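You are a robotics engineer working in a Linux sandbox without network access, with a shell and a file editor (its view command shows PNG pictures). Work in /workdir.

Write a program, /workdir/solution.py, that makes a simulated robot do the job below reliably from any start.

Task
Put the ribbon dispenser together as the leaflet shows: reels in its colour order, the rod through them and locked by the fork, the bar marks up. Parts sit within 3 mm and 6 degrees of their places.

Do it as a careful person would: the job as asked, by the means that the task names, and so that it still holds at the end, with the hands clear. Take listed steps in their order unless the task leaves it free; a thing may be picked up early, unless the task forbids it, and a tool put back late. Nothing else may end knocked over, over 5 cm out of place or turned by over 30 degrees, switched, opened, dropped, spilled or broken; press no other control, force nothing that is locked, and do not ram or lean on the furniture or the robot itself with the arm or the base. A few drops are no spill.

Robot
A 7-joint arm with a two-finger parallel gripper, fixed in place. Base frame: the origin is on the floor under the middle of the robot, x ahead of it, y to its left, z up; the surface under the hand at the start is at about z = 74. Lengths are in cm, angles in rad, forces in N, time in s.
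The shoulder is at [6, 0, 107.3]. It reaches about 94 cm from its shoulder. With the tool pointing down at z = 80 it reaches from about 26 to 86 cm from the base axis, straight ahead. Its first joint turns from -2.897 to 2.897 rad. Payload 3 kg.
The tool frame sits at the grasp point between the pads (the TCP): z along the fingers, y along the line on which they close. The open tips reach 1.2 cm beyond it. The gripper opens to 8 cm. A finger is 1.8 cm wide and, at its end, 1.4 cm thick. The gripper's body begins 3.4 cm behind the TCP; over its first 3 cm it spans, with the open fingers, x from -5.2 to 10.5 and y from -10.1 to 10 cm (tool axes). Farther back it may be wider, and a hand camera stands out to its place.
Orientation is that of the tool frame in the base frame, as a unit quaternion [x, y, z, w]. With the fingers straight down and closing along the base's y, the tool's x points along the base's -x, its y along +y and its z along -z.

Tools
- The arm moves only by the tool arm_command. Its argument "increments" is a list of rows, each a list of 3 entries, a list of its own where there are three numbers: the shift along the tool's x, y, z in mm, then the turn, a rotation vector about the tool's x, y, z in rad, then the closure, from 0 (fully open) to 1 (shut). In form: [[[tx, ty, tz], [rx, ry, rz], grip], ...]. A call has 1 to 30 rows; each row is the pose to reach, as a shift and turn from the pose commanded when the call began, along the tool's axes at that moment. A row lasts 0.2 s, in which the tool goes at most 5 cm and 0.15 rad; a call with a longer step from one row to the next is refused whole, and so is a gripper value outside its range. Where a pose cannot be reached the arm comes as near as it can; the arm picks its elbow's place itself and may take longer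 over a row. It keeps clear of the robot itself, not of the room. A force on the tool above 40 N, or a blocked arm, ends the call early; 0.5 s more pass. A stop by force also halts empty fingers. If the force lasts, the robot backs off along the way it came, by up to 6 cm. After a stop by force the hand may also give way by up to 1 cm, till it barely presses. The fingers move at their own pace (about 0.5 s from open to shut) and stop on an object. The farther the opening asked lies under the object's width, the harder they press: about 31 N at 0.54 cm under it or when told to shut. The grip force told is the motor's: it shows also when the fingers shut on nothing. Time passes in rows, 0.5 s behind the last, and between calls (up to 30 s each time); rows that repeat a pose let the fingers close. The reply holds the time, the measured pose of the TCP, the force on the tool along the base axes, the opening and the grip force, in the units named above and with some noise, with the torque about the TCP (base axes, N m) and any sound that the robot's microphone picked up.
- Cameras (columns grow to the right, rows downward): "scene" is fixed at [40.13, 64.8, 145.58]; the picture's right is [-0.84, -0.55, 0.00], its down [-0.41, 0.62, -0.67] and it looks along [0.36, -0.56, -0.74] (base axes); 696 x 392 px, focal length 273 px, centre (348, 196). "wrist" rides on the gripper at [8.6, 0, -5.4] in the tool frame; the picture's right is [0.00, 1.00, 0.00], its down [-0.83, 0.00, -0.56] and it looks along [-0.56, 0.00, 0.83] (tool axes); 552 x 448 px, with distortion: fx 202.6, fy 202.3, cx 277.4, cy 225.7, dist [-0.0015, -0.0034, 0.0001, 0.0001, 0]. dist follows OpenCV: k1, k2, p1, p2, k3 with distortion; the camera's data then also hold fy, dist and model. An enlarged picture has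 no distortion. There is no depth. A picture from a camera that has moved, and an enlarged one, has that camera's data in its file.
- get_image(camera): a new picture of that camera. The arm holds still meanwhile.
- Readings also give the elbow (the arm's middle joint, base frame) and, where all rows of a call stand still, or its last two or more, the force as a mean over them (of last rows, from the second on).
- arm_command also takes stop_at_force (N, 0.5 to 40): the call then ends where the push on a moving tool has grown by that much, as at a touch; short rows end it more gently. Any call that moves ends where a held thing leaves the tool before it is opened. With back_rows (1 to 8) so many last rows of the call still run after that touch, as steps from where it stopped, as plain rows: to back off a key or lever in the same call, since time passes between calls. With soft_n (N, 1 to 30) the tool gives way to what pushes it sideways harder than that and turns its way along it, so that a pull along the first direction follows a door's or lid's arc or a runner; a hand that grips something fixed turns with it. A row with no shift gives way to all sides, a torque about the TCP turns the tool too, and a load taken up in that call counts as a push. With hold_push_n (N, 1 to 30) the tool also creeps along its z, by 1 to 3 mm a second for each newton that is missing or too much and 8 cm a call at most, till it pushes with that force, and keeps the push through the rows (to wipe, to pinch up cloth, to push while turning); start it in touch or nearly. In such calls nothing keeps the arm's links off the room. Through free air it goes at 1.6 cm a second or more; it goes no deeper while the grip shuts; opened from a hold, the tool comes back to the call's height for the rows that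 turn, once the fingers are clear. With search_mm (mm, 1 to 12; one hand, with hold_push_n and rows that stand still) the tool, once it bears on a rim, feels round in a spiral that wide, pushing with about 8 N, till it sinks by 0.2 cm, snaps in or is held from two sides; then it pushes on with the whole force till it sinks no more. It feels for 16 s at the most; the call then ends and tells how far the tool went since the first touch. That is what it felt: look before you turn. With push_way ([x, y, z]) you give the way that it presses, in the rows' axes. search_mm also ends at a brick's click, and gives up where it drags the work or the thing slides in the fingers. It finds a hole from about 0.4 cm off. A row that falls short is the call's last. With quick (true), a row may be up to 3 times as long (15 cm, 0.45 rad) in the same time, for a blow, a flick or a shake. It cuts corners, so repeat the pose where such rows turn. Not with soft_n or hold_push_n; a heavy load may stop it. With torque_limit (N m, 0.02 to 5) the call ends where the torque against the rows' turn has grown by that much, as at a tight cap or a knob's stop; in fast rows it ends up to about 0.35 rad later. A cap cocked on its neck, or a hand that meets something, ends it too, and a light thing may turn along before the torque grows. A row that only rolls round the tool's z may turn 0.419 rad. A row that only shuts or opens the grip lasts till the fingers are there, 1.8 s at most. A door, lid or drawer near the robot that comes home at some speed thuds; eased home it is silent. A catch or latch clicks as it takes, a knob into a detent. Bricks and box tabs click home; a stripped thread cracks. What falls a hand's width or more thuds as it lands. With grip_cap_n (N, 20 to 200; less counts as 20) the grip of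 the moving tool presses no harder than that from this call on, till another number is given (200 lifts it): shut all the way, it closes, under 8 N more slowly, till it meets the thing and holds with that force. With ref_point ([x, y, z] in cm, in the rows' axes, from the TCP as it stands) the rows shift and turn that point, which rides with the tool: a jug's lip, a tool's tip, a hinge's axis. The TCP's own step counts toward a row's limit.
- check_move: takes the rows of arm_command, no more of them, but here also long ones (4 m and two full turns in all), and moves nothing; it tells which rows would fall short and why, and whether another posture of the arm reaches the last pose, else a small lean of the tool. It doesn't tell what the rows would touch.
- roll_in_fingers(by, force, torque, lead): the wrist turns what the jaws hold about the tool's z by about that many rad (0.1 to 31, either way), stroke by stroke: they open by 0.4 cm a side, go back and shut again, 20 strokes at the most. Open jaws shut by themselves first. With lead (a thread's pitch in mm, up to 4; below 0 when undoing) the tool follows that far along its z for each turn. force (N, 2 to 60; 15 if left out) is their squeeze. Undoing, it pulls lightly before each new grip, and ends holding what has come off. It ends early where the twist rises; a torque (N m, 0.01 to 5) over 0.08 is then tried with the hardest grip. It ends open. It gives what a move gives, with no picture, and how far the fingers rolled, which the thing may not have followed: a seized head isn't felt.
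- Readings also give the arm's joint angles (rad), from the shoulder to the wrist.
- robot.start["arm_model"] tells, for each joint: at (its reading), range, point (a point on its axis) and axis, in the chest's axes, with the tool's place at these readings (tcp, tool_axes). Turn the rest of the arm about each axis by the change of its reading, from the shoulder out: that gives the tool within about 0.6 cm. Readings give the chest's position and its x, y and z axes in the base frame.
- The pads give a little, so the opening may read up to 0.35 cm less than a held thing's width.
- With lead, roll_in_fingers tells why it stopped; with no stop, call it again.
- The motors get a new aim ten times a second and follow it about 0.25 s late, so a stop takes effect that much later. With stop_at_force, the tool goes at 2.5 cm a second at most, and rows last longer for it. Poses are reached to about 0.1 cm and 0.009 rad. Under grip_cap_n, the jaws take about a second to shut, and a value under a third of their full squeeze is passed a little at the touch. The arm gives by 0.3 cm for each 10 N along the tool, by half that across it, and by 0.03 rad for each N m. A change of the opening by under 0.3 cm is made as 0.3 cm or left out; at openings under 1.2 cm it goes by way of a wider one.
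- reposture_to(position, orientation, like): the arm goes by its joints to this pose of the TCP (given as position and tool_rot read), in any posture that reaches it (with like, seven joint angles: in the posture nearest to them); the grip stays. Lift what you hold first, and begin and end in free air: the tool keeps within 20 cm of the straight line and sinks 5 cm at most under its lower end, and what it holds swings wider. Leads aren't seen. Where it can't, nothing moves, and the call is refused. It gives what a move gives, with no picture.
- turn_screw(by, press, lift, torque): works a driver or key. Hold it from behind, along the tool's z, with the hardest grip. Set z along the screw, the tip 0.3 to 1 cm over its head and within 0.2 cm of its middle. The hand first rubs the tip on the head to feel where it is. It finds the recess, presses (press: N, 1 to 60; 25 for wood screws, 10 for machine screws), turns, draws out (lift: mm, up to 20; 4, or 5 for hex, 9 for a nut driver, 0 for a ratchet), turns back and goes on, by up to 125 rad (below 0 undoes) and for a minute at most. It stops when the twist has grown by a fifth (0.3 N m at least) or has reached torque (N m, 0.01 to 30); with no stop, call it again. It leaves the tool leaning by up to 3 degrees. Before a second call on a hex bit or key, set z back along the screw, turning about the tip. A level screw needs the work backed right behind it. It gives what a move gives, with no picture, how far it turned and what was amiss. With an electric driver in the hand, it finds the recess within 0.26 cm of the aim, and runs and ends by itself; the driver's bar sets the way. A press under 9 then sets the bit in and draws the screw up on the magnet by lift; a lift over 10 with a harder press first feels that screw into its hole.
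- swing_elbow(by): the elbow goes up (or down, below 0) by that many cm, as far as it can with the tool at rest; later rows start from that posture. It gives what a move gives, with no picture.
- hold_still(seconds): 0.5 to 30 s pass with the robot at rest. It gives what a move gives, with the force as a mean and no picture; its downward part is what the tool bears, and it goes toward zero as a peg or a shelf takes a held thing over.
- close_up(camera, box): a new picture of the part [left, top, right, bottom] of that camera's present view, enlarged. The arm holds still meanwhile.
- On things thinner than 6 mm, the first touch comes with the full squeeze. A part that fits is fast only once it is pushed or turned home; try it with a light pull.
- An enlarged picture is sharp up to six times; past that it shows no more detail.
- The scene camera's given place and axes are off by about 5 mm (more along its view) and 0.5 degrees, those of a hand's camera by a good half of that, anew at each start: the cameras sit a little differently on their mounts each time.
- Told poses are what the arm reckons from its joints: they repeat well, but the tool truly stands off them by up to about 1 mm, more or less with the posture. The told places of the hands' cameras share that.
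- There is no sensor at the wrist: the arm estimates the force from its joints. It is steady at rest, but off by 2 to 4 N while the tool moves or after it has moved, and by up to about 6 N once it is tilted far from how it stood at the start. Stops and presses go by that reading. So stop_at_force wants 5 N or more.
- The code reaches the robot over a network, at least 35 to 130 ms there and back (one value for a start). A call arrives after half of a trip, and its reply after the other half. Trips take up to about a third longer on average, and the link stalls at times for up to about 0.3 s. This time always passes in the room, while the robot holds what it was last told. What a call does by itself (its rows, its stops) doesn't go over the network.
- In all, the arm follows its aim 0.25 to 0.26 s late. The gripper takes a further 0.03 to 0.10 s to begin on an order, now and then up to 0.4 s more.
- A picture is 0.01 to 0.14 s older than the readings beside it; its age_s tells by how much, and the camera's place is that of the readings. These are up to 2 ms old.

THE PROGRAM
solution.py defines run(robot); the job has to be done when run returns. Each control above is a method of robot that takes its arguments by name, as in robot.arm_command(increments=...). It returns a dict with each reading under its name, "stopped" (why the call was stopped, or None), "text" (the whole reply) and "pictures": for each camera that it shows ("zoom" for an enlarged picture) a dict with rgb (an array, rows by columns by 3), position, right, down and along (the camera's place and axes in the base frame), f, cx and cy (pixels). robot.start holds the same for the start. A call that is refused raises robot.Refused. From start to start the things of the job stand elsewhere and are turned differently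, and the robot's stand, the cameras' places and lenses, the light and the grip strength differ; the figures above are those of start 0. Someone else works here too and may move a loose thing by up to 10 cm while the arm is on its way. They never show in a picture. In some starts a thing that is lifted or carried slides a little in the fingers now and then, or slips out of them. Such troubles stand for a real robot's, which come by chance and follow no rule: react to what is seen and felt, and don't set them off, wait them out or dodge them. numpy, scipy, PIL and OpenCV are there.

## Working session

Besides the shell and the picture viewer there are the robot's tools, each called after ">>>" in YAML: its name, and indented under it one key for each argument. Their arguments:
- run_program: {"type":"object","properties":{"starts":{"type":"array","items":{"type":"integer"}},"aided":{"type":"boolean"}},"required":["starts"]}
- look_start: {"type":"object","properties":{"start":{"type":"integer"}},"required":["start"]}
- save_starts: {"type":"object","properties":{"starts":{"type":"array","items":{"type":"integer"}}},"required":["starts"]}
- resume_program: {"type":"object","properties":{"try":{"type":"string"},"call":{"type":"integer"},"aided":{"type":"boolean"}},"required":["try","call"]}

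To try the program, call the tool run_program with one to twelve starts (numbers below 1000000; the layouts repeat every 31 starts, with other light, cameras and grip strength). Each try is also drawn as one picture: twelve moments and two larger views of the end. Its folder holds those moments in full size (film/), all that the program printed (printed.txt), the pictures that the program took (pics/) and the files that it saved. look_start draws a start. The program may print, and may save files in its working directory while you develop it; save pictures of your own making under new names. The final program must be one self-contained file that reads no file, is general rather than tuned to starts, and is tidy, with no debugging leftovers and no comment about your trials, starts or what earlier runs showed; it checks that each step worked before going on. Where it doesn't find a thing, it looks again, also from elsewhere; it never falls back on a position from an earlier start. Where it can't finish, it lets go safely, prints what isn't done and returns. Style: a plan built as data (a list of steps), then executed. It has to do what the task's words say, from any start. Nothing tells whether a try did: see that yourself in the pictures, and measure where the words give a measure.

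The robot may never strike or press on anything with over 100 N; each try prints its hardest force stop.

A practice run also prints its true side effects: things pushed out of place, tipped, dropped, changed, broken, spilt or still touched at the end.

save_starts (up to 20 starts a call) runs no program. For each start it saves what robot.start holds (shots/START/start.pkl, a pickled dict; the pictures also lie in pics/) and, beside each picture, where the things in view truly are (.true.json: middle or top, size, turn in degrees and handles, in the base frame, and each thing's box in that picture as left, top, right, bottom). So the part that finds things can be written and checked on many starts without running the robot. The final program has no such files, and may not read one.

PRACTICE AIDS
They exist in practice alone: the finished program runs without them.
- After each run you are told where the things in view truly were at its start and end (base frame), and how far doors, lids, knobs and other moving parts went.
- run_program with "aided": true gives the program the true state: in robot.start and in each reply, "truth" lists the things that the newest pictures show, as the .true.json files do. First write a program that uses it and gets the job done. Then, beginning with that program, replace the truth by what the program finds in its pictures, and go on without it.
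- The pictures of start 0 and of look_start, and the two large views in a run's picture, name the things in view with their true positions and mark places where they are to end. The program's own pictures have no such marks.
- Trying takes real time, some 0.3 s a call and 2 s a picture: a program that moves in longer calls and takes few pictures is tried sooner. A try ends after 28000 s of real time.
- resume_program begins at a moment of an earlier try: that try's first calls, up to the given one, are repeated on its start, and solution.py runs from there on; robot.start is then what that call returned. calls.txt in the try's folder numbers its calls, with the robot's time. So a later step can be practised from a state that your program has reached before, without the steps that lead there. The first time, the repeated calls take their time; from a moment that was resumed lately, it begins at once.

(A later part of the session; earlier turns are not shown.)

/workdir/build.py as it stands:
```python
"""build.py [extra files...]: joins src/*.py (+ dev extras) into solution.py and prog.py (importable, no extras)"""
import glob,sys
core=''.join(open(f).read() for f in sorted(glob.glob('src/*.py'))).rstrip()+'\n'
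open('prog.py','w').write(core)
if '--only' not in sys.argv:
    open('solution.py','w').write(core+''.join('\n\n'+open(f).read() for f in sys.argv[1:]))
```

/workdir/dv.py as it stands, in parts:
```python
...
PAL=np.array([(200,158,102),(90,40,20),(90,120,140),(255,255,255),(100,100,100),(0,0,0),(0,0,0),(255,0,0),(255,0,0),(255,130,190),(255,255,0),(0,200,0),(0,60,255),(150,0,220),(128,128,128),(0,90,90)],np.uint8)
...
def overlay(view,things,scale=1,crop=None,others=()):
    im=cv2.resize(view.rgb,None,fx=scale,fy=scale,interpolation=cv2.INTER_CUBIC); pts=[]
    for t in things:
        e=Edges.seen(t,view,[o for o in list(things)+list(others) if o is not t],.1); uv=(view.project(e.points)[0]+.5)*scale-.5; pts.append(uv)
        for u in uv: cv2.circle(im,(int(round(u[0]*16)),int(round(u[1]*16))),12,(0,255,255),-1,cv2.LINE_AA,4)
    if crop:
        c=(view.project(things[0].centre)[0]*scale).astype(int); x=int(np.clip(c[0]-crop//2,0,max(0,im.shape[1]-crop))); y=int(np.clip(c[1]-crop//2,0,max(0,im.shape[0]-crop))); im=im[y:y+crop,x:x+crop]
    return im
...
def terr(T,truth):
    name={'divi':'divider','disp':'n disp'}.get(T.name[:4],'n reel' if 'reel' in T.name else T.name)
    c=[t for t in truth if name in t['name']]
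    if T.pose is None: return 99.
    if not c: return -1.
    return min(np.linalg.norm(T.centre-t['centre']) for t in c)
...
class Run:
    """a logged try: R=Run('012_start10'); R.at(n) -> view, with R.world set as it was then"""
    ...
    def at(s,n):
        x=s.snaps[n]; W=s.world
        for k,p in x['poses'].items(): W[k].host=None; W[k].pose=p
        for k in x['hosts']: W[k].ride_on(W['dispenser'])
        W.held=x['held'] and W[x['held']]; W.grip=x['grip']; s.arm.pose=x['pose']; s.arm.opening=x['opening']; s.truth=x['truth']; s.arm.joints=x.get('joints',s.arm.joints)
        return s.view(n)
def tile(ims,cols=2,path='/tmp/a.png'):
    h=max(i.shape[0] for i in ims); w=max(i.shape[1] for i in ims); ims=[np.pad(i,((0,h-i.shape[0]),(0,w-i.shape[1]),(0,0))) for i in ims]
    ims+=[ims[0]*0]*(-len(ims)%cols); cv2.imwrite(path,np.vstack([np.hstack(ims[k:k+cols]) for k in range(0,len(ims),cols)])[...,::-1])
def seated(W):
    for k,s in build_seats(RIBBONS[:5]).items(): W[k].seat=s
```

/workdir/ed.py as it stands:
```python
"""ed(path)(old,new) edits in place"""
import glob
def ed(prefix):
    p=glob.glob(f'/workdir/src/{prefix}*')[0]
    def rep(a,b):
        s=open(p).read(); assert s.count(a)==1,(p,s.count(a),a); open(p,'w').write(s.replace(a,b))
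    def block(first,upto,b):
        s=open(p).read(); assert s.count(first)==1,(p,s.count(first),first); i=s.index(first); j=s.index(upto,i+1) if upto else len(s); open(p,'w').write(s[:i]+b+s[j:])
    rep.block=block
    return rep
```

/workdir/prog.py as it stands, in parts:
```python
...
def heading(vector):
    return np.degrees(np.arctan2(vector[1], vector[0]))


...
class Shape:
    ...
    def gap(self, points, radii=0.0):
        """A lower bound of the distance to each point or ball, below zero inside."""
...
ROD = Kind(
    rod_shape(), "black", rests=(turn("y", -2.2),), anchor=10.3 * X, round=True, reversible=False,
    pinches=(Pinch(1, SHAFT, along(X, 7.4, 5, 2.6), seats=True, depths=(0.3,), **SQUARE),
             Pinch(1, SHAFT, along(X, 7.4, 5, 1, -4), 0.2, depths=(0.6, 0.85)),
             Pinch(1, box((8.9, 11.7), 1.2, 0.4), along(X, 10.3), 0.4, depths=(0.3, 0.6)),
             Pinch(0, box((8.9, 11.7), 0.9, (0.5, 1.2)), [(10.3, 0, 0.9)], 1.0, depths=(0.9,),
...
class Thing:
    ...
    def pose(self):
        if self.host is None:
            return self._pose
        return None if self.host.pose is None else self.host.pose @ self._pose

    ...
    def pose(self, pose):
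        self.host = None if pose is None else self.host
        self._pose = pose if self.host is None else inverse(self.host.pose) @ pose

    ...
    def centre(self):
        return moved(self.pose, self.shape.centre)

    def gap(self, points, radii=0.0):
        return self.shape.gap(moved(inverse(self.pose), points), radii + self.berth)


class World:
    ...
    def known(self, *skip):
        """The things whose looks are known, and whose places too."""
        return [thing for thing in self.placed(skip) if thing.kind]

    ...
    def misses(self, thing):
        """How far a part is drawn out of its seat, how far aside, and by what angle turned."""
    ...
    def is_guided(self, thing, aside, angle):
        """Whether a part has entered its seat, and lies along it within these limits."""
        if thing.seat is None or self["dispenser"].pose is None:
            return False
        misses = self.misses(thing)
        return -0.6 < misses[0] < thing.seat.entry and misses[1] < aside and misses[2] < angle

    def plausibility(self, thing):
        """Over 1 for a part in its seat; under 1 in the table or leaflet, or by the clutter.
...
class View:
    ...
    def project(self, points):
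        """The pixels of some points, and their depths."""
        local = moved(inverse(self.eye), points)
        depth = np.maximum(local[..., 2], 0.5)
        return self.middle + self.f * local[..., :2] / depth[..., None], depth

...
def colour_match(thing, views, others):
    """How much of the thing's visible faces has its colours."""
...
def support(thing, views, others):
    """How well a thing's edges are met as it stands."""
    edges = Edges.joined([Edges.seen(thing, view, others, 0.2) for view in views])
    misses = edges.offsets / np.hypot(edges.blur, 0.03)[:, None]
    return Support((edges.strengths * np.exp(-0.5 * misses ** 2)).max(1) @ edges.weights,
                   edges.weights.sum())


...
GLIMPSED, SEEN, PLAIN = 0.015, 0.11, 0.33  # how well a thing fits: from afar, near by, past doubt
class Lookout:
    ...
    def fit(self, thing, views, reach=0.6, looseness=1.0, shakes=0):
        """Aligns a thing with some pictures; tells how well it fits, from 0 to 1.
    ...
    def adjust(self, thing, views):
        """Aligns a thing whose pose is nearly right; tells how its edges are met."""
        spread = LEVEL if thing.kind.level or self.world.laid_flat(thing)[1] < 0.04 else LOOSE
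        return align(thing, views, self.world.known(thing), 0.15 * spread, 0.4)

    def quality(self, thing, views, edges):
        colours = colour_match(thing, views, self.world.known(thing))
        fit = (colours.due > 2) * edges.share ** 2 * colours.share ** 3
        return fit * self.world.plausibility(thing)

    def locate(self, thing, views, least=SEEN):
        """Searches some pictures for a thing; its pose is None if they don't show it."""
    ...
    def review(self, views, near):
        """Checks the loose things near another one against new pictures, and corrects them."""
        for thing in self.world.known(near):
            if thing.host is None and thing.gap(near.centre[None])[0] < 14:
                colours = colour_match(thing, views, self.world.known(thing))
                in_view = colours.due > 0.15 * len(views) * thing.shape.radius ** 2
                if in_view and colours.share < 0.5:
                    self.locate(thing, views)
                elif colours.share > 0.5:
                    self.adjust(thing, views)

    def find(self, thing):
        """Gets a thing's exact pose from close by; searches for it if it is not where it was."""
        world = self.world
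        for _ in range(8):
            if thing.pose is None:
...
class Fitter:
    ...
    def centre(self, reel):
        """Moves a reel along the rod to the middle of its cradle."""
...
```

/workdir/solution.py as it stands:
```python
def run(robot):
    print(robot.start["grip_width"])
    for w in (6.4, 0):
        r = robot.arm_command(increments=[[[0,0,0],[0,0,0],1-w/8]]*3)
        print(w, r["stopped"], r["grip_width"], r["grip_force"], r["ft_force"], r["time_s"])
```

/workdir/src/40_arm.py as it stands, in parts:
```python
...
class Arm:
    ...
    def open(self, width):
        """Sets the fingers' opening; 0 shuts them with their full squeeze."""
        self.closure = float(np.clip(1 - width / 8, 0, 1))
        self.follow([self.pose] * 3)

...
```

```bash
cd /workdir && python3 build.py --only && cat > /tmp/e1.py <<'E'
import sys; sys.path.insert(0,'/workdir')
from dv import *
R=Run('028_start71'); W=R.world; seated(W)
ims=[]
for a,b in [(555,557),(599,601)]:
    va=R.at(a); vb=R.at(b); rod=W['rod']; D=W['dispenser']
    rod.pose=D.pose@rod.seat.pose
    views=[va,vb]; others=W.known(rod)
    q=R.look.fit(rod,views,0.8,0.3)
    c=colour_match(rod,views,others)
    print(q,c,c.share,support(rod,views,others).share,W.misses(rod),W.plausibility(rod),terr(rod,R.truth))
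    for v in views:
        ims.append(overlay(v,[rod],2,520,others))
        lab=cv2.resize(PAL[v.labels],None,fx=2,fy=2,interpolation=cv2.INTER_NEAREST); cc=(v.project(rod.centre)[0]*2).astype(int); x=int(np.clip(cc[0]-260,0,lab.shape[1]-520)); y=int(np.clip(cc[1]-260,0,lab.shape[0]-520)); ims.append(lab[y:y+520,x:x+520])
tile(ims,4)
E
python3 /tmp/e1.py; sed -n 1,130p src/25_kinds.py
```

```text
0.07398172345141603 Support(met=np.float64(4.245072581593204), due=np.float64(6.641510826186295)) 0.6391727263103508 0.5453469195714924 (np.float64(-0.8213066839205723), np.float64(0.005136984215847379), np.float64(0.043807823422519154)) 1.0 0.24230485839290025
0.02934556469540781 Support(met=np.float64(2.193985716647406), due=np.float64(4.845903803175198)) 0.4527505715672344 0.5756907072745513 (np.float64(-1.1679572545707415), np.float64(0.0029955257790582482), np.float64(0.004637365775256881)) 1.0 0.270579238712209
# ------------------------------------------------------------------------------------ kinds

PAD = np.array([(x, 0, z) for x in np.linspace(-0.85, 0.85, 18)
                for z in np.linspace(-0.55, 1.15, 18)])


@dataclass(eq=False)
class Grip:
    tool: np.ndarray    # the tool's pose in the thing's frame
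    width: float
    cost: float
    seats: bool         # it holds the thing exactly enough to put it into its seat


@dataclass
class Pinch:
    """Two opposite sides of a box, by which the fingers can hold a thing near some spots."""
    axis: int
    sides: Solid
    spots: list
    cost: float = 0.0
    seats: bool = False
    leans: range = range(0, 360, 10)        # from where the fingers come; 0 is the thing's top
    asides: tuple = (-0.45, 0, 0.45)        # how far from the pads' middle a spot may lie
    depths: tuple = (0.3, 0.6, 0.85, 1.1)   # and how far beyond the TCP

    def grips(self):
        low, high = self.sides.corners.min(0), self.sides.corners.max(0)
        closing = [turn("z", -90), SAME, turn("x", 90)][self.axis] @ turn("y", 180)
        choices = itertools.product(self.spots, self.leans, (0, 180), self.asides, self.depths)
        tools = [shift(*spot) @ closing @ turn("y", lean) @ turn("z", flip)
                 @ shift(aside, 0, -depth) for spot, lean, flip, aside, depth in choices]
        pads = np.array([moved(tool, PAD) for tool in tools])
        holds = np.all((pads >= low) & (pads <= high), axis=2).mean(1)
        return [Grip(tool, (high - low)[self.axis], self.cost - np.log(hold), self.seats)
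                for tool, hold in zip(tools, holds / holds.max()) if hold > 0.07]


@dataclass(eq=False)
class Kind:
    """What is known beforehand of one kind of thing."""
    shape: Shape
    tell: str                     # the colour that gives it away
    rests: tuple = (np.eye(4),)   # the ways it can lie on a flat top, the handiest first
    twins: tuple = (np.eye(4),)   # moves after which it looks much the same
    anchor: np.ndarray = None     # where that colour is, if not all over
    level: bool = False           # it always stands flat on the table
    round: bool = False           # it is the same all round its x axis
    reversible: bool = True       # it is the same after half a turn about its z axis
    pinches: tuple = ()

    def __post_init__(self):
        self.anchor = self.shape.centre if self.anchor is None else self.anchor
        self.rests = [raised(rest, -moved(rest, self.shape.corners)[:, 2].min())
                      for rest in self.rests]

    @cached_property
    def grips(self):
        return [grip for pinch in self.pinches for grip in pinch.grips()]

    def alike(self, pose):
        """The poses that can't be told from this one."""
        poses = [pose, pose @ turn("z", 180)] if self.reversible else [pose]
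        if not self.round:
            return poses
        return [each @ turn("x", spin - heading(each[2, [2, 1]]))
                for each in poses for spin in range(0, 360, 15)]


def about(point, rotation):
    return shift(*point) @ rotation @ shift(*-np.array(point))


def along(axis, *places):
    return [axis * place for place in places]


SAME = np.eye(4)
DISPENSER = Kind(dispenser_shape(), "walnut", level=True,
                 twins=(SAME, about((-0.7, -1.1, 0), turn("z", 180))))
BOARD = Kind(board_shape(), "slate", twins=(SAME, turn("z", 180)), level=True)
TRAY = Kind(tray_shape(), "slate", twins=(SAME, turn("z", 90)), level=True)
LEAFLET = Kind(leaflet_shape(), "walnut", anchor=moved(PAGE, (10, 6.7, 0)), level=True)

SQUARE = {"leans": (0,), "asides": (0,)}
BY_CORNER = {"asides": (-0.9, 0.9), "depths": (1.2,)}   # with the very corners of the fingertips
SLAB = box(0.2, 3.35, 2)
DIVIDER = Kind(
    divider_shape(), "pale", rests=(SAME, turn("y", 90), turn("x", 90)),
    twins=(SAME, turn("y", 180)),
    pinches=(Pinch(1, SLAB, along(Z, 1.2), seats=True, **SQUARE),
             Pinch(1, SLAB, along(Z, 1.2), 0.4, seats=True, leans=(-20, -10, 10, 20), asides=(0,)),
             Pinch(0, SLAB, along(Z, 1.6), 0.6, seats=True, **SQUARE),
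             Pinch(1, SLAB, along(Z, -1.2, 0, 1.2), 0.3),
             Pinch(1, SLAB, [(x, 0, z) for x in (-0.09, 0.09) for z in (0, 1)], 0.5, **BY_CORNER),
             Pinch(2, SLAB, along(Y, -2.4, 0, 2.4), 0.6),
             Pinch(0, SLAB, [(0, y, z) for y in (-2.4, 0, 2.4) for z in (-1.2, 1.6)], 0.3,
                   depths=(0.4, 0.9))))
REEL_PINCHES = (Pinch(1, box(0.96, 2.54, 0.5), along(X, 0), seats=True, depths=(0.6,), **SQUARE),
                Pinch(1, box(0.96, 2.54, 0.5), along(X, -0.4, 0, 0.4), 0.2, depths=(0.3, 0.6)),
                Pinch(0, box(1.1, 2, 2), along(Z, 1.6), 0.4, **SQUARE))
REELS = {colour: Kind(reel_shape(colour), colour, rests=(SAME, turn("y", 90)), round=True,
                      pinches=REEL_PINCHES) for colour in RIBBONS}
SHAFT = box(8.9, 0.43, 0.3)
ROD = Kind(
    rod_shape(), "black", rests=(turn("y", -2.2),), anchor=10.3 * X, round=True, reversible=False,
    pinches=(Pinch(1, SHAFT, along(X, 7.4, 5, 2.6), seats=True, depths=(0.3,), **SQUARE),
             Pinch(1, SHAFT, along(X, 7.4, 5, 1, -4), 0.2, depths=(0.6, 0.85)),
             Pinch(1, box((8.9, 11.7), 1.2, 0.4), along(X, 10.3), 0.4, depths=(0.3, 0.6)),
             Pinch(0, box((8.9, 11.7), 0.9, (0.5, 1.2)), [(10.3, 0, 0.9)], 1.0, depths=(0.9,),
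                   **SQUARE)))
FORK = Kind(
    fork_shape(), "red", rests=(turn("y", 90), turn("x", 90), turn("y", 180), SAME),
    twins=(SAME, turn("x", 180)),
    pinches=(Pinch(0, box(0.65, 1.2, (0.8, 2.6)), along(Z, 1.7), seats=True),
             Pinch(1, box(0.65, 1.2, (0.8, 2.6)), along(Z, 1.7, 2.1), 0.2, seats=True),
             Pinch(1, box(0.21, 1.2, (-2.35, 0.8)), along(Z, -1.2), 1.0),
             Pinch(2, box(0.21, 1.0, 2.6), along(X, 0), 1.0)))
BAR = Kind(
    bar_shape(), "yellow", rests=(SAME, turn("y", 90), turn("x", 90)),
    twins=[turn("x", roll) for roll in (0, 90, 180, 270)],
    pinches=(Pinch(1, box(8.5, 0.9, 0.7), along(Z, 0.7), seats=True, depths=(0.8,), **SQUARE),
             *(Pinch(axis, box(8.5, 0.9, 0.7), along(X, -6, 0, 6), 0.2) for axis in (1, 2))))

DIVIDERS = [f"divider {number}" for number in (1, 2, 3, 4)]
CAST = [("dispenser", DISPENSER), ("leaflet", LEAFLET), ("board", BOARD), ("tray", TRAY),
        ("bar", BAR), *((f"{colour} reel", REELS[colour]) for colour in RIBBONS),
        *((name, DIVIDER) for name in DIVIDERS), ("rod", ROD), ("fork", FORK)]
```

View /tmp/a.png

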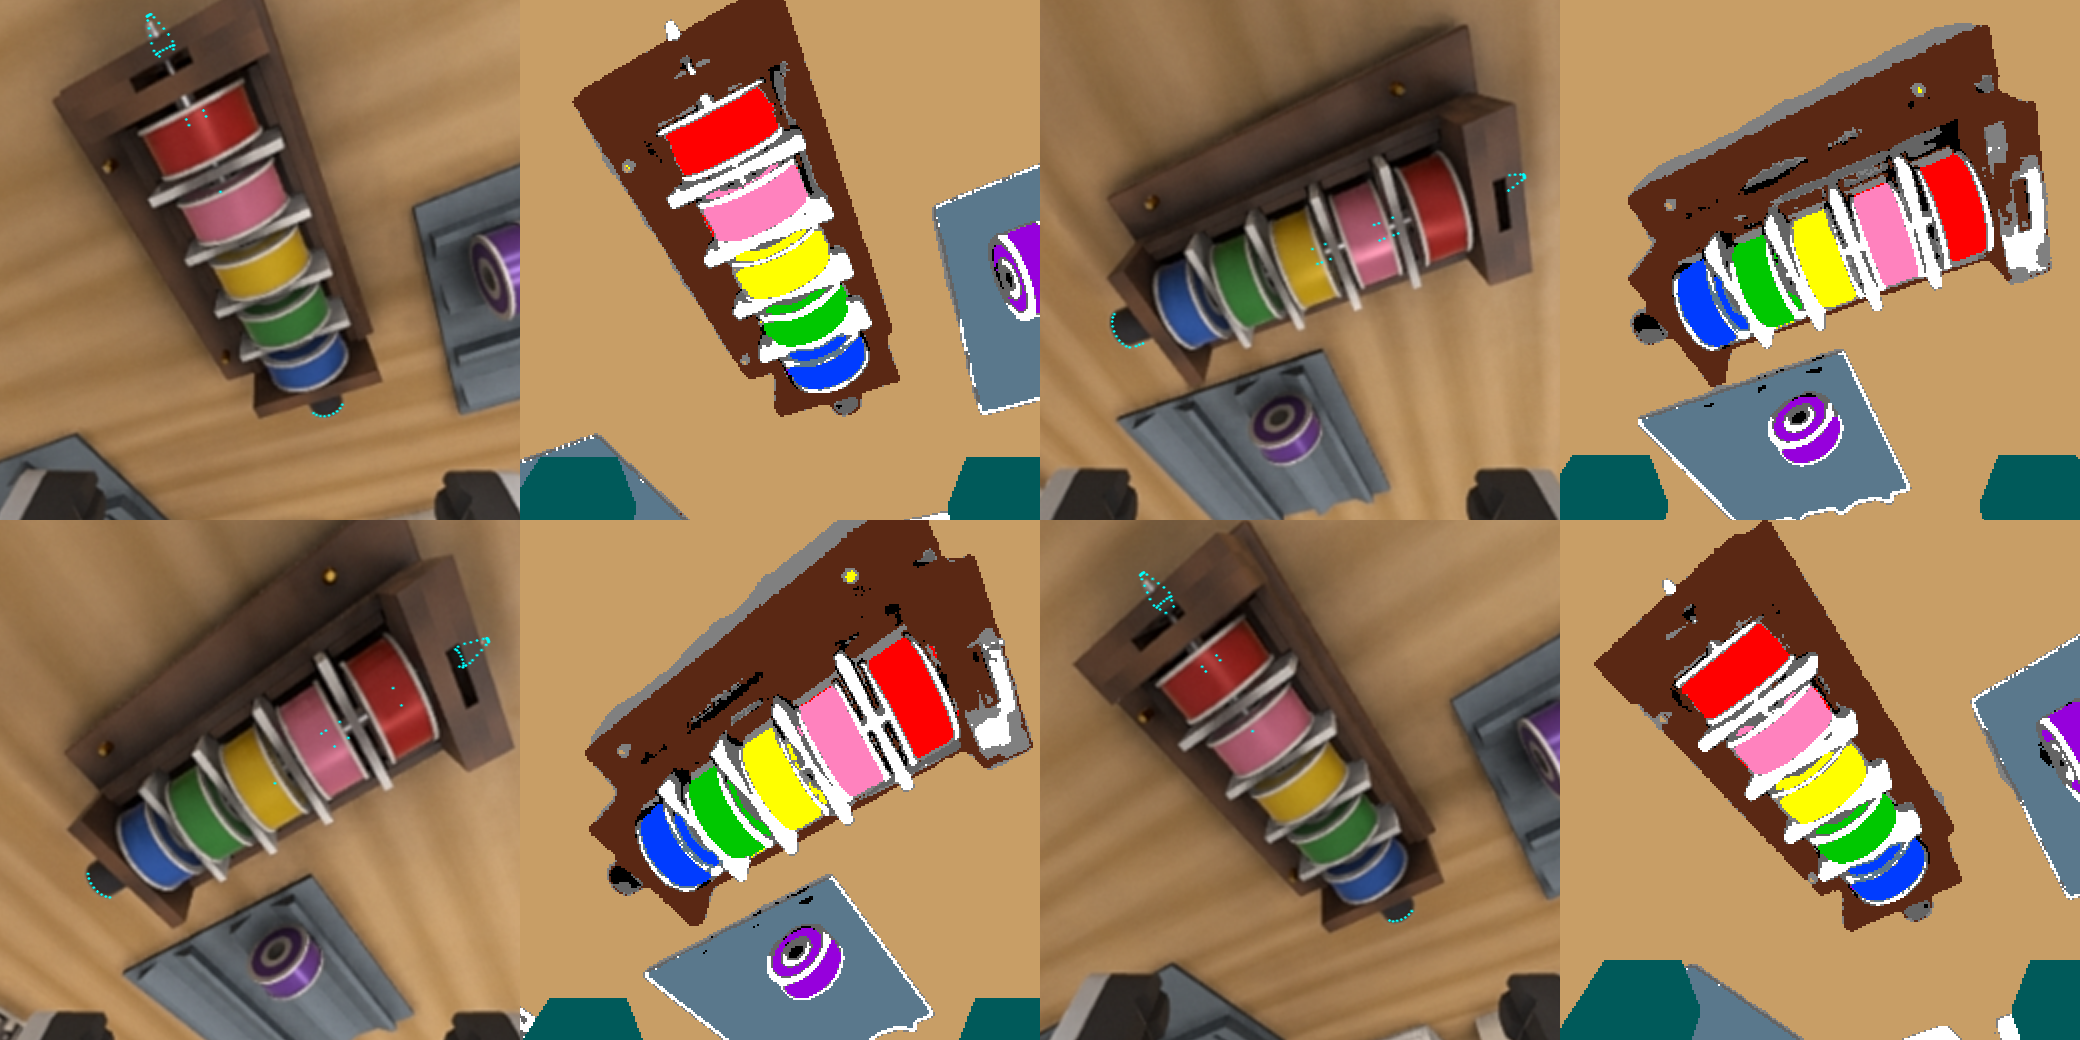

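```bash
cd /workdir && cat > /tmp/e1.py <<'E'
import sys; sys.path.insert(0,'/workdir')
from dv import *
R=Run('028_start71'); W=R.world; seated(W)
for n in [544,546,549,555,557,565,571,573,599,601,629,631,662,664]:
    if n not in R.snaps: continue
    v=R.at(n); D=W['dispenser']; T=[t for t in R.truth if t['name']=='ribbon dispenser']
    print(n,D.centre,T and T[0]['centre'],round(heading(D.pose[:3,0]),1),T and T[0]['yaw'])
for a,b in [(555,557),(599,601),(544,546)]:
    va=R.at(a); vb=R.at(b); D=W['dispenser']; views=[va,vb]; p=D.pose
    print('colour',colour_match(D,views,W.known(D)).share,'edges',support(D,views,W.known(D)).share)
    e=R.look.adjust(D,views); print(' adjust',e.share,R.look.quality(D,views,e),D.centre); D.pose=p
    t=time.time(); q=R.look.fit(D,views,0.8); print(' fit',q,D.centre,time.time()-t); D.pose=p
    t=time.time(); q=R.look.fit(D,views,1.6); print(' fit',q,D.centre,time.time()-t); D.pose=p
    t=time.time(); q=R.look.locate(D,views); print(' locate',q,D.centre,time.time()-t); D.pose=p
E
python3 /tmp/e1.py; sed -n 549,553p runs/028_start71/calls.txt; cat src/30_world.py
```

```text
544 [35.559 42.541 77.182] [35.6, 42.5, 77.2] 44.5 44.0
546 [35.559 42.541 77.182] [35.6, 42.5, 77.2] 44.5 44.0
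549 [35.558 42.509 77.182] [35.6, 42.5, 77.2] 44.5 44.0
555 [35.558 42.509 77.182] [35.1, 42.0, 77.2] 44.5 45.0
557 [35.558 42.509 77.182] [35.1, 42.0, 77.2] 44.5 45.0
565 [35.774 42.69  77.182] [35.1, 42.0, 77.2] 44.6 45.0
571 [35.775 42.713 77.182] [35.1, 42.0, 77.2] 44.7 45.0
573 [35.775 42.713 77.182] [35.1, 42.0, 77.2] 44.7 45.0
599 [35.791 42.73  77.182] [35.1, 42.0, 77.2] 44.7 45.0
601 [35.791 42.73  77.182] [35.1, 42.0, 77.2] 44.7 45.0
629 [35.859 42.797 77.182] [35.1, 42.0, 77.2] 44.8 45.0
631 [35.859 42.797 77.182] [35.1, 42.0, 77.2] 44.8 45.0
662 [35.817 42.721 77.182] [35.1, 42.0, 77.2] 44.9 45.0
664 [35.817 42.721 77.182] [35.1, 42.0, 77.2] 44.9 45.0
colour 0.8785163516957537 edges 0.3891475604411701
 adjust 0.38218278445256637 0.08911752237693957 [35.774 42.69  77.182]
 fit 0.34905945135055155 [35.093 42.025 77.182] 0.42012619972229004
 fit 0.3492245827451435 [35.093 42.025 77.182] 0.453920841217041
 locate True [35.093 42.025 77.182] 0.41269922256469727
colour 0.8225001463612543 edges 0.34654925450554575
 adjust 0.33676250828532006 0.06633577492144026 [35.745 42.7   77.182]
 fit 0.06604757140489023 [35.742 42.696 77.184] 0.38695240020751953
 fit 0.30457593090022933 [35.098 42.05  77.18 ] 0.4386172294616699
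 locate True [35.097 42.051 77.18 ] 1.24721360206604
colour 0.9563250277414878 edges 0.5988233791615668
 adjust 0.6038253211437672 0.3206357964578455 [35.558 42.509 77.182]
 fit 0.32280283669775645 [35.558 42.508 77.179] 0.36701393127441406
 fit 0.3218824957894172 [35.558 42.508 77.179] 0.424454927444458
 locate True [35.558 42.508 77.179] 1.1846296787261963
549 1034.5 s get_image
550 1037.7 s arm_command
551 1042.0 s arm_command
552 1045.2 s arm_command
553 1047.9 s arm_command
# ------------------------------------------------------------------------------------ world

class Thing:
    def __init__(self, name, shape, pose=None, berth=0.0, kind=None):
        self.name, self.shape, self.kind = name, shape, kind
        self.berth = berth    # the room it is given beyond its shape
        self.host = None      # the thing in which it is seated, and with which it moves
        self.pose = pose      # None while it is not known
        self.seat = None      # where it belongs, if it is a part of the dispenser
        self.not_at = []      # places where it was looked for in vain
        self.not_by = []      # poses of the tool at which it could not be taken
        self.slid_from = []   # places where there was no way to take it

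    @property
    def pose(self):
        if self.host is None:
            return self._pose
        return None if self.host.pose is None else self.host.pose @ self._pose

    @pose.setter
    def pose(self, pose):
        self.host = None if pose is None else self.host
        self._pose = pose if self.host is None else inverse(self.host.pose) @ pose

    def ride_on(self, host):
        pose, self.host = self.pose, host
        self.pose = pose

    @property
    def centre(self):
        return moved(self.pose, self.shape.centre)

    def gap(self, points, radii=0.0):
        return self.shape.gap(moved(inverse(self.pose), points), radii + self.berth)


class World:
    """What is known of the table and the things on it."""

    def __init__(self):
        self.things = {}
        self.table_top = 74.0
        self.hub = None      # a place over the table with room on all sides
        self.held = None
        self.grip = None     # the held thing's pose in the tool frame
        column = lathe(2, [(0, 15), (120, 15)], None, (6, 0, 0), 12)   # the robot's own
        self.add(Thing("column", Shape([column]), SAME))
        for name, kind in CAST:
            self.add(Thing(name, kind.shape, kind=kind))

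    def __getitem__(self, name):
        return self.things[name]

    def add(self, thing):
        self.things[thing.name] = thing
        return thing

    def release(self, tool):
        """Leaves the held thing where the hand has it."""
        thing, self.held = self.held, None
        thing.pose = tool @ self.grip
        return thing

    def lose(self, tool):
        """Takes the held thing to have fallen straight down."""
        thing = self.release(tool)
        thing.pose = raised(thing.pose, self.depth(moved(thing.pose, thing.shape.corners)).max())
        return thing

    @contextmanager
    def supposing(self, gone=()):
        """Lets things be taken away or moved in thought, and puts them back afterwards."""
        states = [(thing, vars(thing).copy()) for thing in self.things.values()]
        for thing in gone:
            thing.pose = None
        try:
            yield
        finally:
            for thing, state in states:
                vars(thing).update(state)

    def riders(self, host):
        return [thing for thing in self.things.values() if thing.host is host]

    def placed(self, skip=()):
        return [thing for thing in self.things.values()
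                if thing.pose is not None and thing is not self.held and thing not in skip]

    def known(self, *skip):
        """The things whose looks are known, and whose places too."""
        return [thing for thing in self.placed(skip) if thing.kind]

    def on_table(self, points, margin):
        table = self["table"]
        local = moved(inverse(table.pose), points)[..., :2]
        return np.all((local > table.shape.low[:2] + margin)
                      & (local < table.shape.high[:2] - margin), axis=-1)

    def depth(self, points):
        """How far points lie below the table's top, or below a plate that stands on it."""
        floor = np.full(points.shape[:-1], self.table_top)
        for thing in self.known():
            if thing.kind in (DISPENSER, BOARD, TRAY):
                plate = thing.shape.solids[0].corners
                local = moved(inverse(thing.pose), points)[..., :2]
                low, high = plate.min(0), plate.max(0)
                over = np.all((local > low[:2] + 0.3) & (local < high[:2] - 0.3), axis=-1)
                floor[over] = self.table_top + high[2]
        return floor - points[..., 2]

    def laid_flat(self, thing):
        """The nearest pose in which a thing lies flat on the table, and how far off that is."""
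        up = thing.pose[2, :3]
        lying = np.sign(up) * (np.abs(up) == np.abs(up).max())
        if thing.kind.round and abs(up[0]) < 0.7:
            lying = unit(np.r_[thing.kind.rests[0][2, 0], unit(up[1:])])
        upright = thing.pose[:3, :3] @ lying
        spin = unit(np.cross(upright, Z)) * np.arccos(min(upright[2], 1))
        pose = nudged(thing.pose, np.r_[0, 0, 0, spin], thing.centre)
        pose = raised(pose, self.table_top - moved(pose, thing.shape.corners)[:, 2].min())
        return pose, np.dot(apart(pose, thing.pose), (1, 0.04))

    def misses(self, thing):
        """How far a part is drawn out of its seat, how far aside, and by what angle turned."""
        seat, local = thing.seat, inverse(self["dispenser"].pose) @ thing.pose
        offset = local[:3, 3] - seat.pose[:3, 3]
        axes = 1 if thing.kind.round else 3
        cosine = max(np.diag(pose)[:axes].min() for pose in thing.kind.alike(local))
        return (offset @ seat.way, np.linalg.norm(np.cross(offset, seat.way)),
                np.degrees(np.arccos(np.clip(cosine, -1, 1))))

    def is_guided(self, thing, aside, angle):
        """Whether a part has entered its seat, and lies along it within these limits."""
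        if thing.seat is None or self["dispenser"].pose is None:
            return False
        misses = self.misses(thing)
        return -0.6 < misses[0] < thing.seat.entry and misses[1] < aside and misses[2] < angle

    def plausibility(self, thing):
        """Over 1 for a part in its seat; under 1 in the table or leaflet, or by the clutter.

        Only what rolls is looked for right at the clutter."""
        if thing.kind.level:
            return 1.0
        if self.is_guided(thing, 0.5, 5):
            return 1.8
        points = moved(thing.pose, thing.shape.probes)
        gaps = {each.name: each.gap(points).min() for each in self.placed()
                if each.name in ("leaflet", "clutter")}
        sunk = max(0, self.depth(points).max(), *(-gap - 1 for gap in gaps.values()))
        aloof = np.interp(gaps.get("clutter", 5), (0.7, 1.5, 5), (0.5 * thing.kind.round, 0.5, 1))
        return aloof / (1 + (sunk / 0.7) ** 4)

    def gap(self, points, radii=0.0, skip=()):
        """The least room that these points or balls have, up to 3 cm."""
        low, high = points.min(0), points.max(0)
        room = 3.0
        for thing in self.placed(skip):
            distance = np.linalg.norm(thing.centre - thing.centre.clip(low, high))
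            if distance - thing.shape.radius - thing.berth - np.max(radii) < room:
                room = min(room, thing.gap(points, radii).min())
        return room

    def hand_gap(self, tool, opening, skip=()):
        points, radii = hand_probes(opening)
        return self.gap(moved(tool, points), radii, skip)

    def fine_gap(self, tool, opening, thing, stand_in):
        """The hand's room, even from things thinner than its probes, if a thing lay elsewhere."""
        room = self.hand_gap(tool, opening, (thing,))
        hand = Thing("hand", hand_shape(round(opening, 1)), tool)
        for other in [stand_in] + self.known(thing):
            if room > 0 and other.gap(tool[None, :3, 3])[0] < 12 and other.shape.radius < 13:
                room = min(room, hand.gap(moved(other.pose, other.shape.probes)).min())
        return room

    def thing_gap(self, thing, pose, skip=()):
        return self.gap(moved(pose, thing.shape.probes), skip=(thing, *skip))
```

```bash
cd /workdir && cat > /tmp/e2.py <<'E'
import sys,re; sys.path.insert(0,'/workdir')
from dv import *
from multiprocessing import Pool
def one(name):
    R=Run(name); W=R.world; seated(W); out=[]
    for line in open(R.dir+'/log.txt'):
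        m=re.search(r'(?:find|not located) (\w+ ?\w*) .*\[(\d+), (\d+)\]\s*$',line)
        if not m or 'dispenser' in m[1]: continue
        a,b=int(m[2]),int(m[3])
        if a not in R.snaps or b not in R.snaps: continue
        nm=[k for k in W.things if line.split('find ' if ' find ' in line else 'located ')[1].startswith(k+' ')]
        if not nm: continue
        va=R.at(a); ta=R.truth; vb=R.at(b); D=W['dispenser']; near=W[nm[0]]
        T=[t for t in R.truth+ta if t['name']=='ribbon dispenser']
        if D.pose is None or near.pose is None or not T or D.gap(near.centre[None])[0]>=14: continue
        views=[va,vb]; c=colour_match(D,views,W.known(D)); inv=c.due>0.15*2*D.shape.radius**2
        if c.share<0.5: continue
        p=D.pose; e=R.look.adjust(D,views); q=R.look.quality(D,views,e); er=np.linalg.norm(D.centre-T[0]['centre'])
        q2=er2=None
        if q<0.25:
            D.pose=p; q2=R.look.fit(D,views,1.6); er2=np.linalg.norm(D.centre-T[0]['centre'])
        out.append((name,b,nm[0],inv,round(c.due),round(e.share,2),round(q,2),round(er,2),q2 and round(q2,2),er2 and round(er2,2)))
    return out
if __name__=='__main__':
    names=[d.split('/')[-1] for d in sorted(glob.glob('runs/02[48]_*')) if '74' not in d]
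    with Pool(8) as p: res=sum(p.map(one,names),[])
    pickle.dump(res,open('/tmp/e2.pkl','wb'))
    print(len(res))
    A=np.array([r[3:8] for r in res],float)
    for lo,hi in[(0,.08),(.08,.12),(.12,.16),(.16,.2),(.2,.25),(.25,.33),(.33,1)]:
        for inv in (0,1):
            s=(A[:,3]>=lo)&(A[:,3]<hi)&(A[:,0]==inv)
            if s.any(): print(lo,hi,'inview',inv,s.sum(),'err>.3:',(A[s,4]>.3).sum(),'max',A[s,4].max())
    for r in res:
        if r[7]>.3 or (r[9] or 0)>.3: print(r)
E
nproc; time python3 /tmp/e2.py 2>&1 | sed 's/np.float64//g; s/np.True_/T/; s/np.False_/F/' | head -70
```

```text
2
570
0 0.08 inview 1 2 err>.3: 2 max 1.23
0.08 0.12 inview 1 7 err>.3: 7 max 1.01
0.16 0.2 inview 1 1 err>.3: 0 max 0.04
0.2 0.25 inview 1 40 err>.3: 0 max 0.3
0.25 0.33 inview 0 1 err>.3: 0 max 0.13
0.25 0.33 inview 1 181 err>.3: 1 max 0.34
0.33 1 inview 0 4 err>.3: 0 max 0.18
0.33 1 inview 1 334 err>.3: 0 max 0.27
('024_start73', 184, 'pink reel', T, 47, (0.53), (0.28), (0.34), None, None)
('024_start73', 463, 'blue reel', T, 112, (0.5), (0.22), (0.3), (0.23), (0.31))
('028_start71', 557, 'rod', T, 209, (0.38), (0.09), (0.96), (0.35), (0.03))
('028_start71', 573, 'rod', T, 216, (0.35), (0.08), (0.95), (0.34), (0.02))
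('028_start71', 584, 'rod', T, 82, (0.37), (0.09), (1.01), (0.27), (0.03))
('028_start71', 601, 'rod', T, 211, (0.34), (0.07), (0.95), (0.3), (0.05))
('028_start71', 617, 'rod', T, 222, (0.33), (0.06), (1.23), (0.31), (0.03))
('028_start71', 631, 'rod', T, 216, (0.38), (0.09), (0.96), (0.35), (0.03))
('028_start71', 647, 'rod', T, 212, (0.37), (0.08), (0.92), (0.32), (0.02))
('028_start71', 664, 'rod', T, 198, (0.34), (0.09), (0.86), (0.31), (0.04))
('028_start71', 674, 'rod', T, 157, (0.42), (0.11), (0.52), (0.26), (0.04))
real	2m24.921s
user	4m41.710s
sys	0m2.603s
```

```bash
cd /workdir && python3 - <<'E'
from ed import ed
r=ed('70')
r('''                elif colours.share > 0.5:
                    self.adjust(thing, views)
''','''                elif colours.share > 0.5:
                    quality = self.quality(thing, views, self.adjust(thing, views))
                    if in_view and thing.kind.level and quality < 2 * SEEN:   # it may be nudged
                        adjusted = thing.pose
                        if self.fit(thing, views, 1.6) < max(1.3 * quality, SEEN):
                            thing.pose = adjusted
''')
E
python3 build.py hook.py && awk 'length>100' src/*.py | wc -l && cat > /tmp/e1.py <<'E'
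import sys; sys.path.insert(0,'/workdir')
from dv import *
R=Run('028_start71'); W=R.world; seated(W)
for a,b in [(555,557),(599,601),(629,631)]:
    va=R.at(a); vb=R.at(b); rod=W['rod']; D=W['dispenser']; views=[va,vb]
    R.look.review(views,rod); ok=R.look.locate(rod,views)
    print(ok,terr(D,R.truth),ok and W.misses(rod),ok and R.look.fit(rod,views))
E
python3 /tmp/e1.py
```

```text
0
True 0.03154186325244379 (np.float64(-0.14146586942709832), np.float64(0.014387046408172855), np.float64(0.06128700414083915)) 0.47789608225446845
True 0.05438413894105938 (np.float64(0.12481821268607546), np.float64(1.728547076172879), np.float64(9.276614805050752)) 0.23832370795676427
True 0.030993350486097533 (np.float64(0.08800183001992962), np.float64(1.322025178314993), np.float64(5.978725510712079)) 0.4964430391175653
```

```bash
cd /workdir && python3 - <<'E'
from ed import ed
r=ed('70')
r('''            if world.is_guided(thing, 1.3, 10):''','''            if world.is_guided(thing, 2.5 if kind is ROD else 1.3, 12):''')
E
python3 build.py hook.py && python3 /tmp/e1.py
```

```text
True 0.03154186325244379 (np.float64(-0.14146586942709832), np.float64(0.014387046408172855), np.float64(0.06128700414083915)) 0.47789608225446845
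True 0.05438413894105938 (np.float64(-0.1849020323048805), np.float64(0.009261795636715973), np.float64(0.04578080006782944)) 0.677493858319226
True 0.030993350486097533 (np.float64(-0.17438692758549196), np.float64(0.01072848290846883), np.float64(0.04545065292543072)) 0.4964430391175653
```

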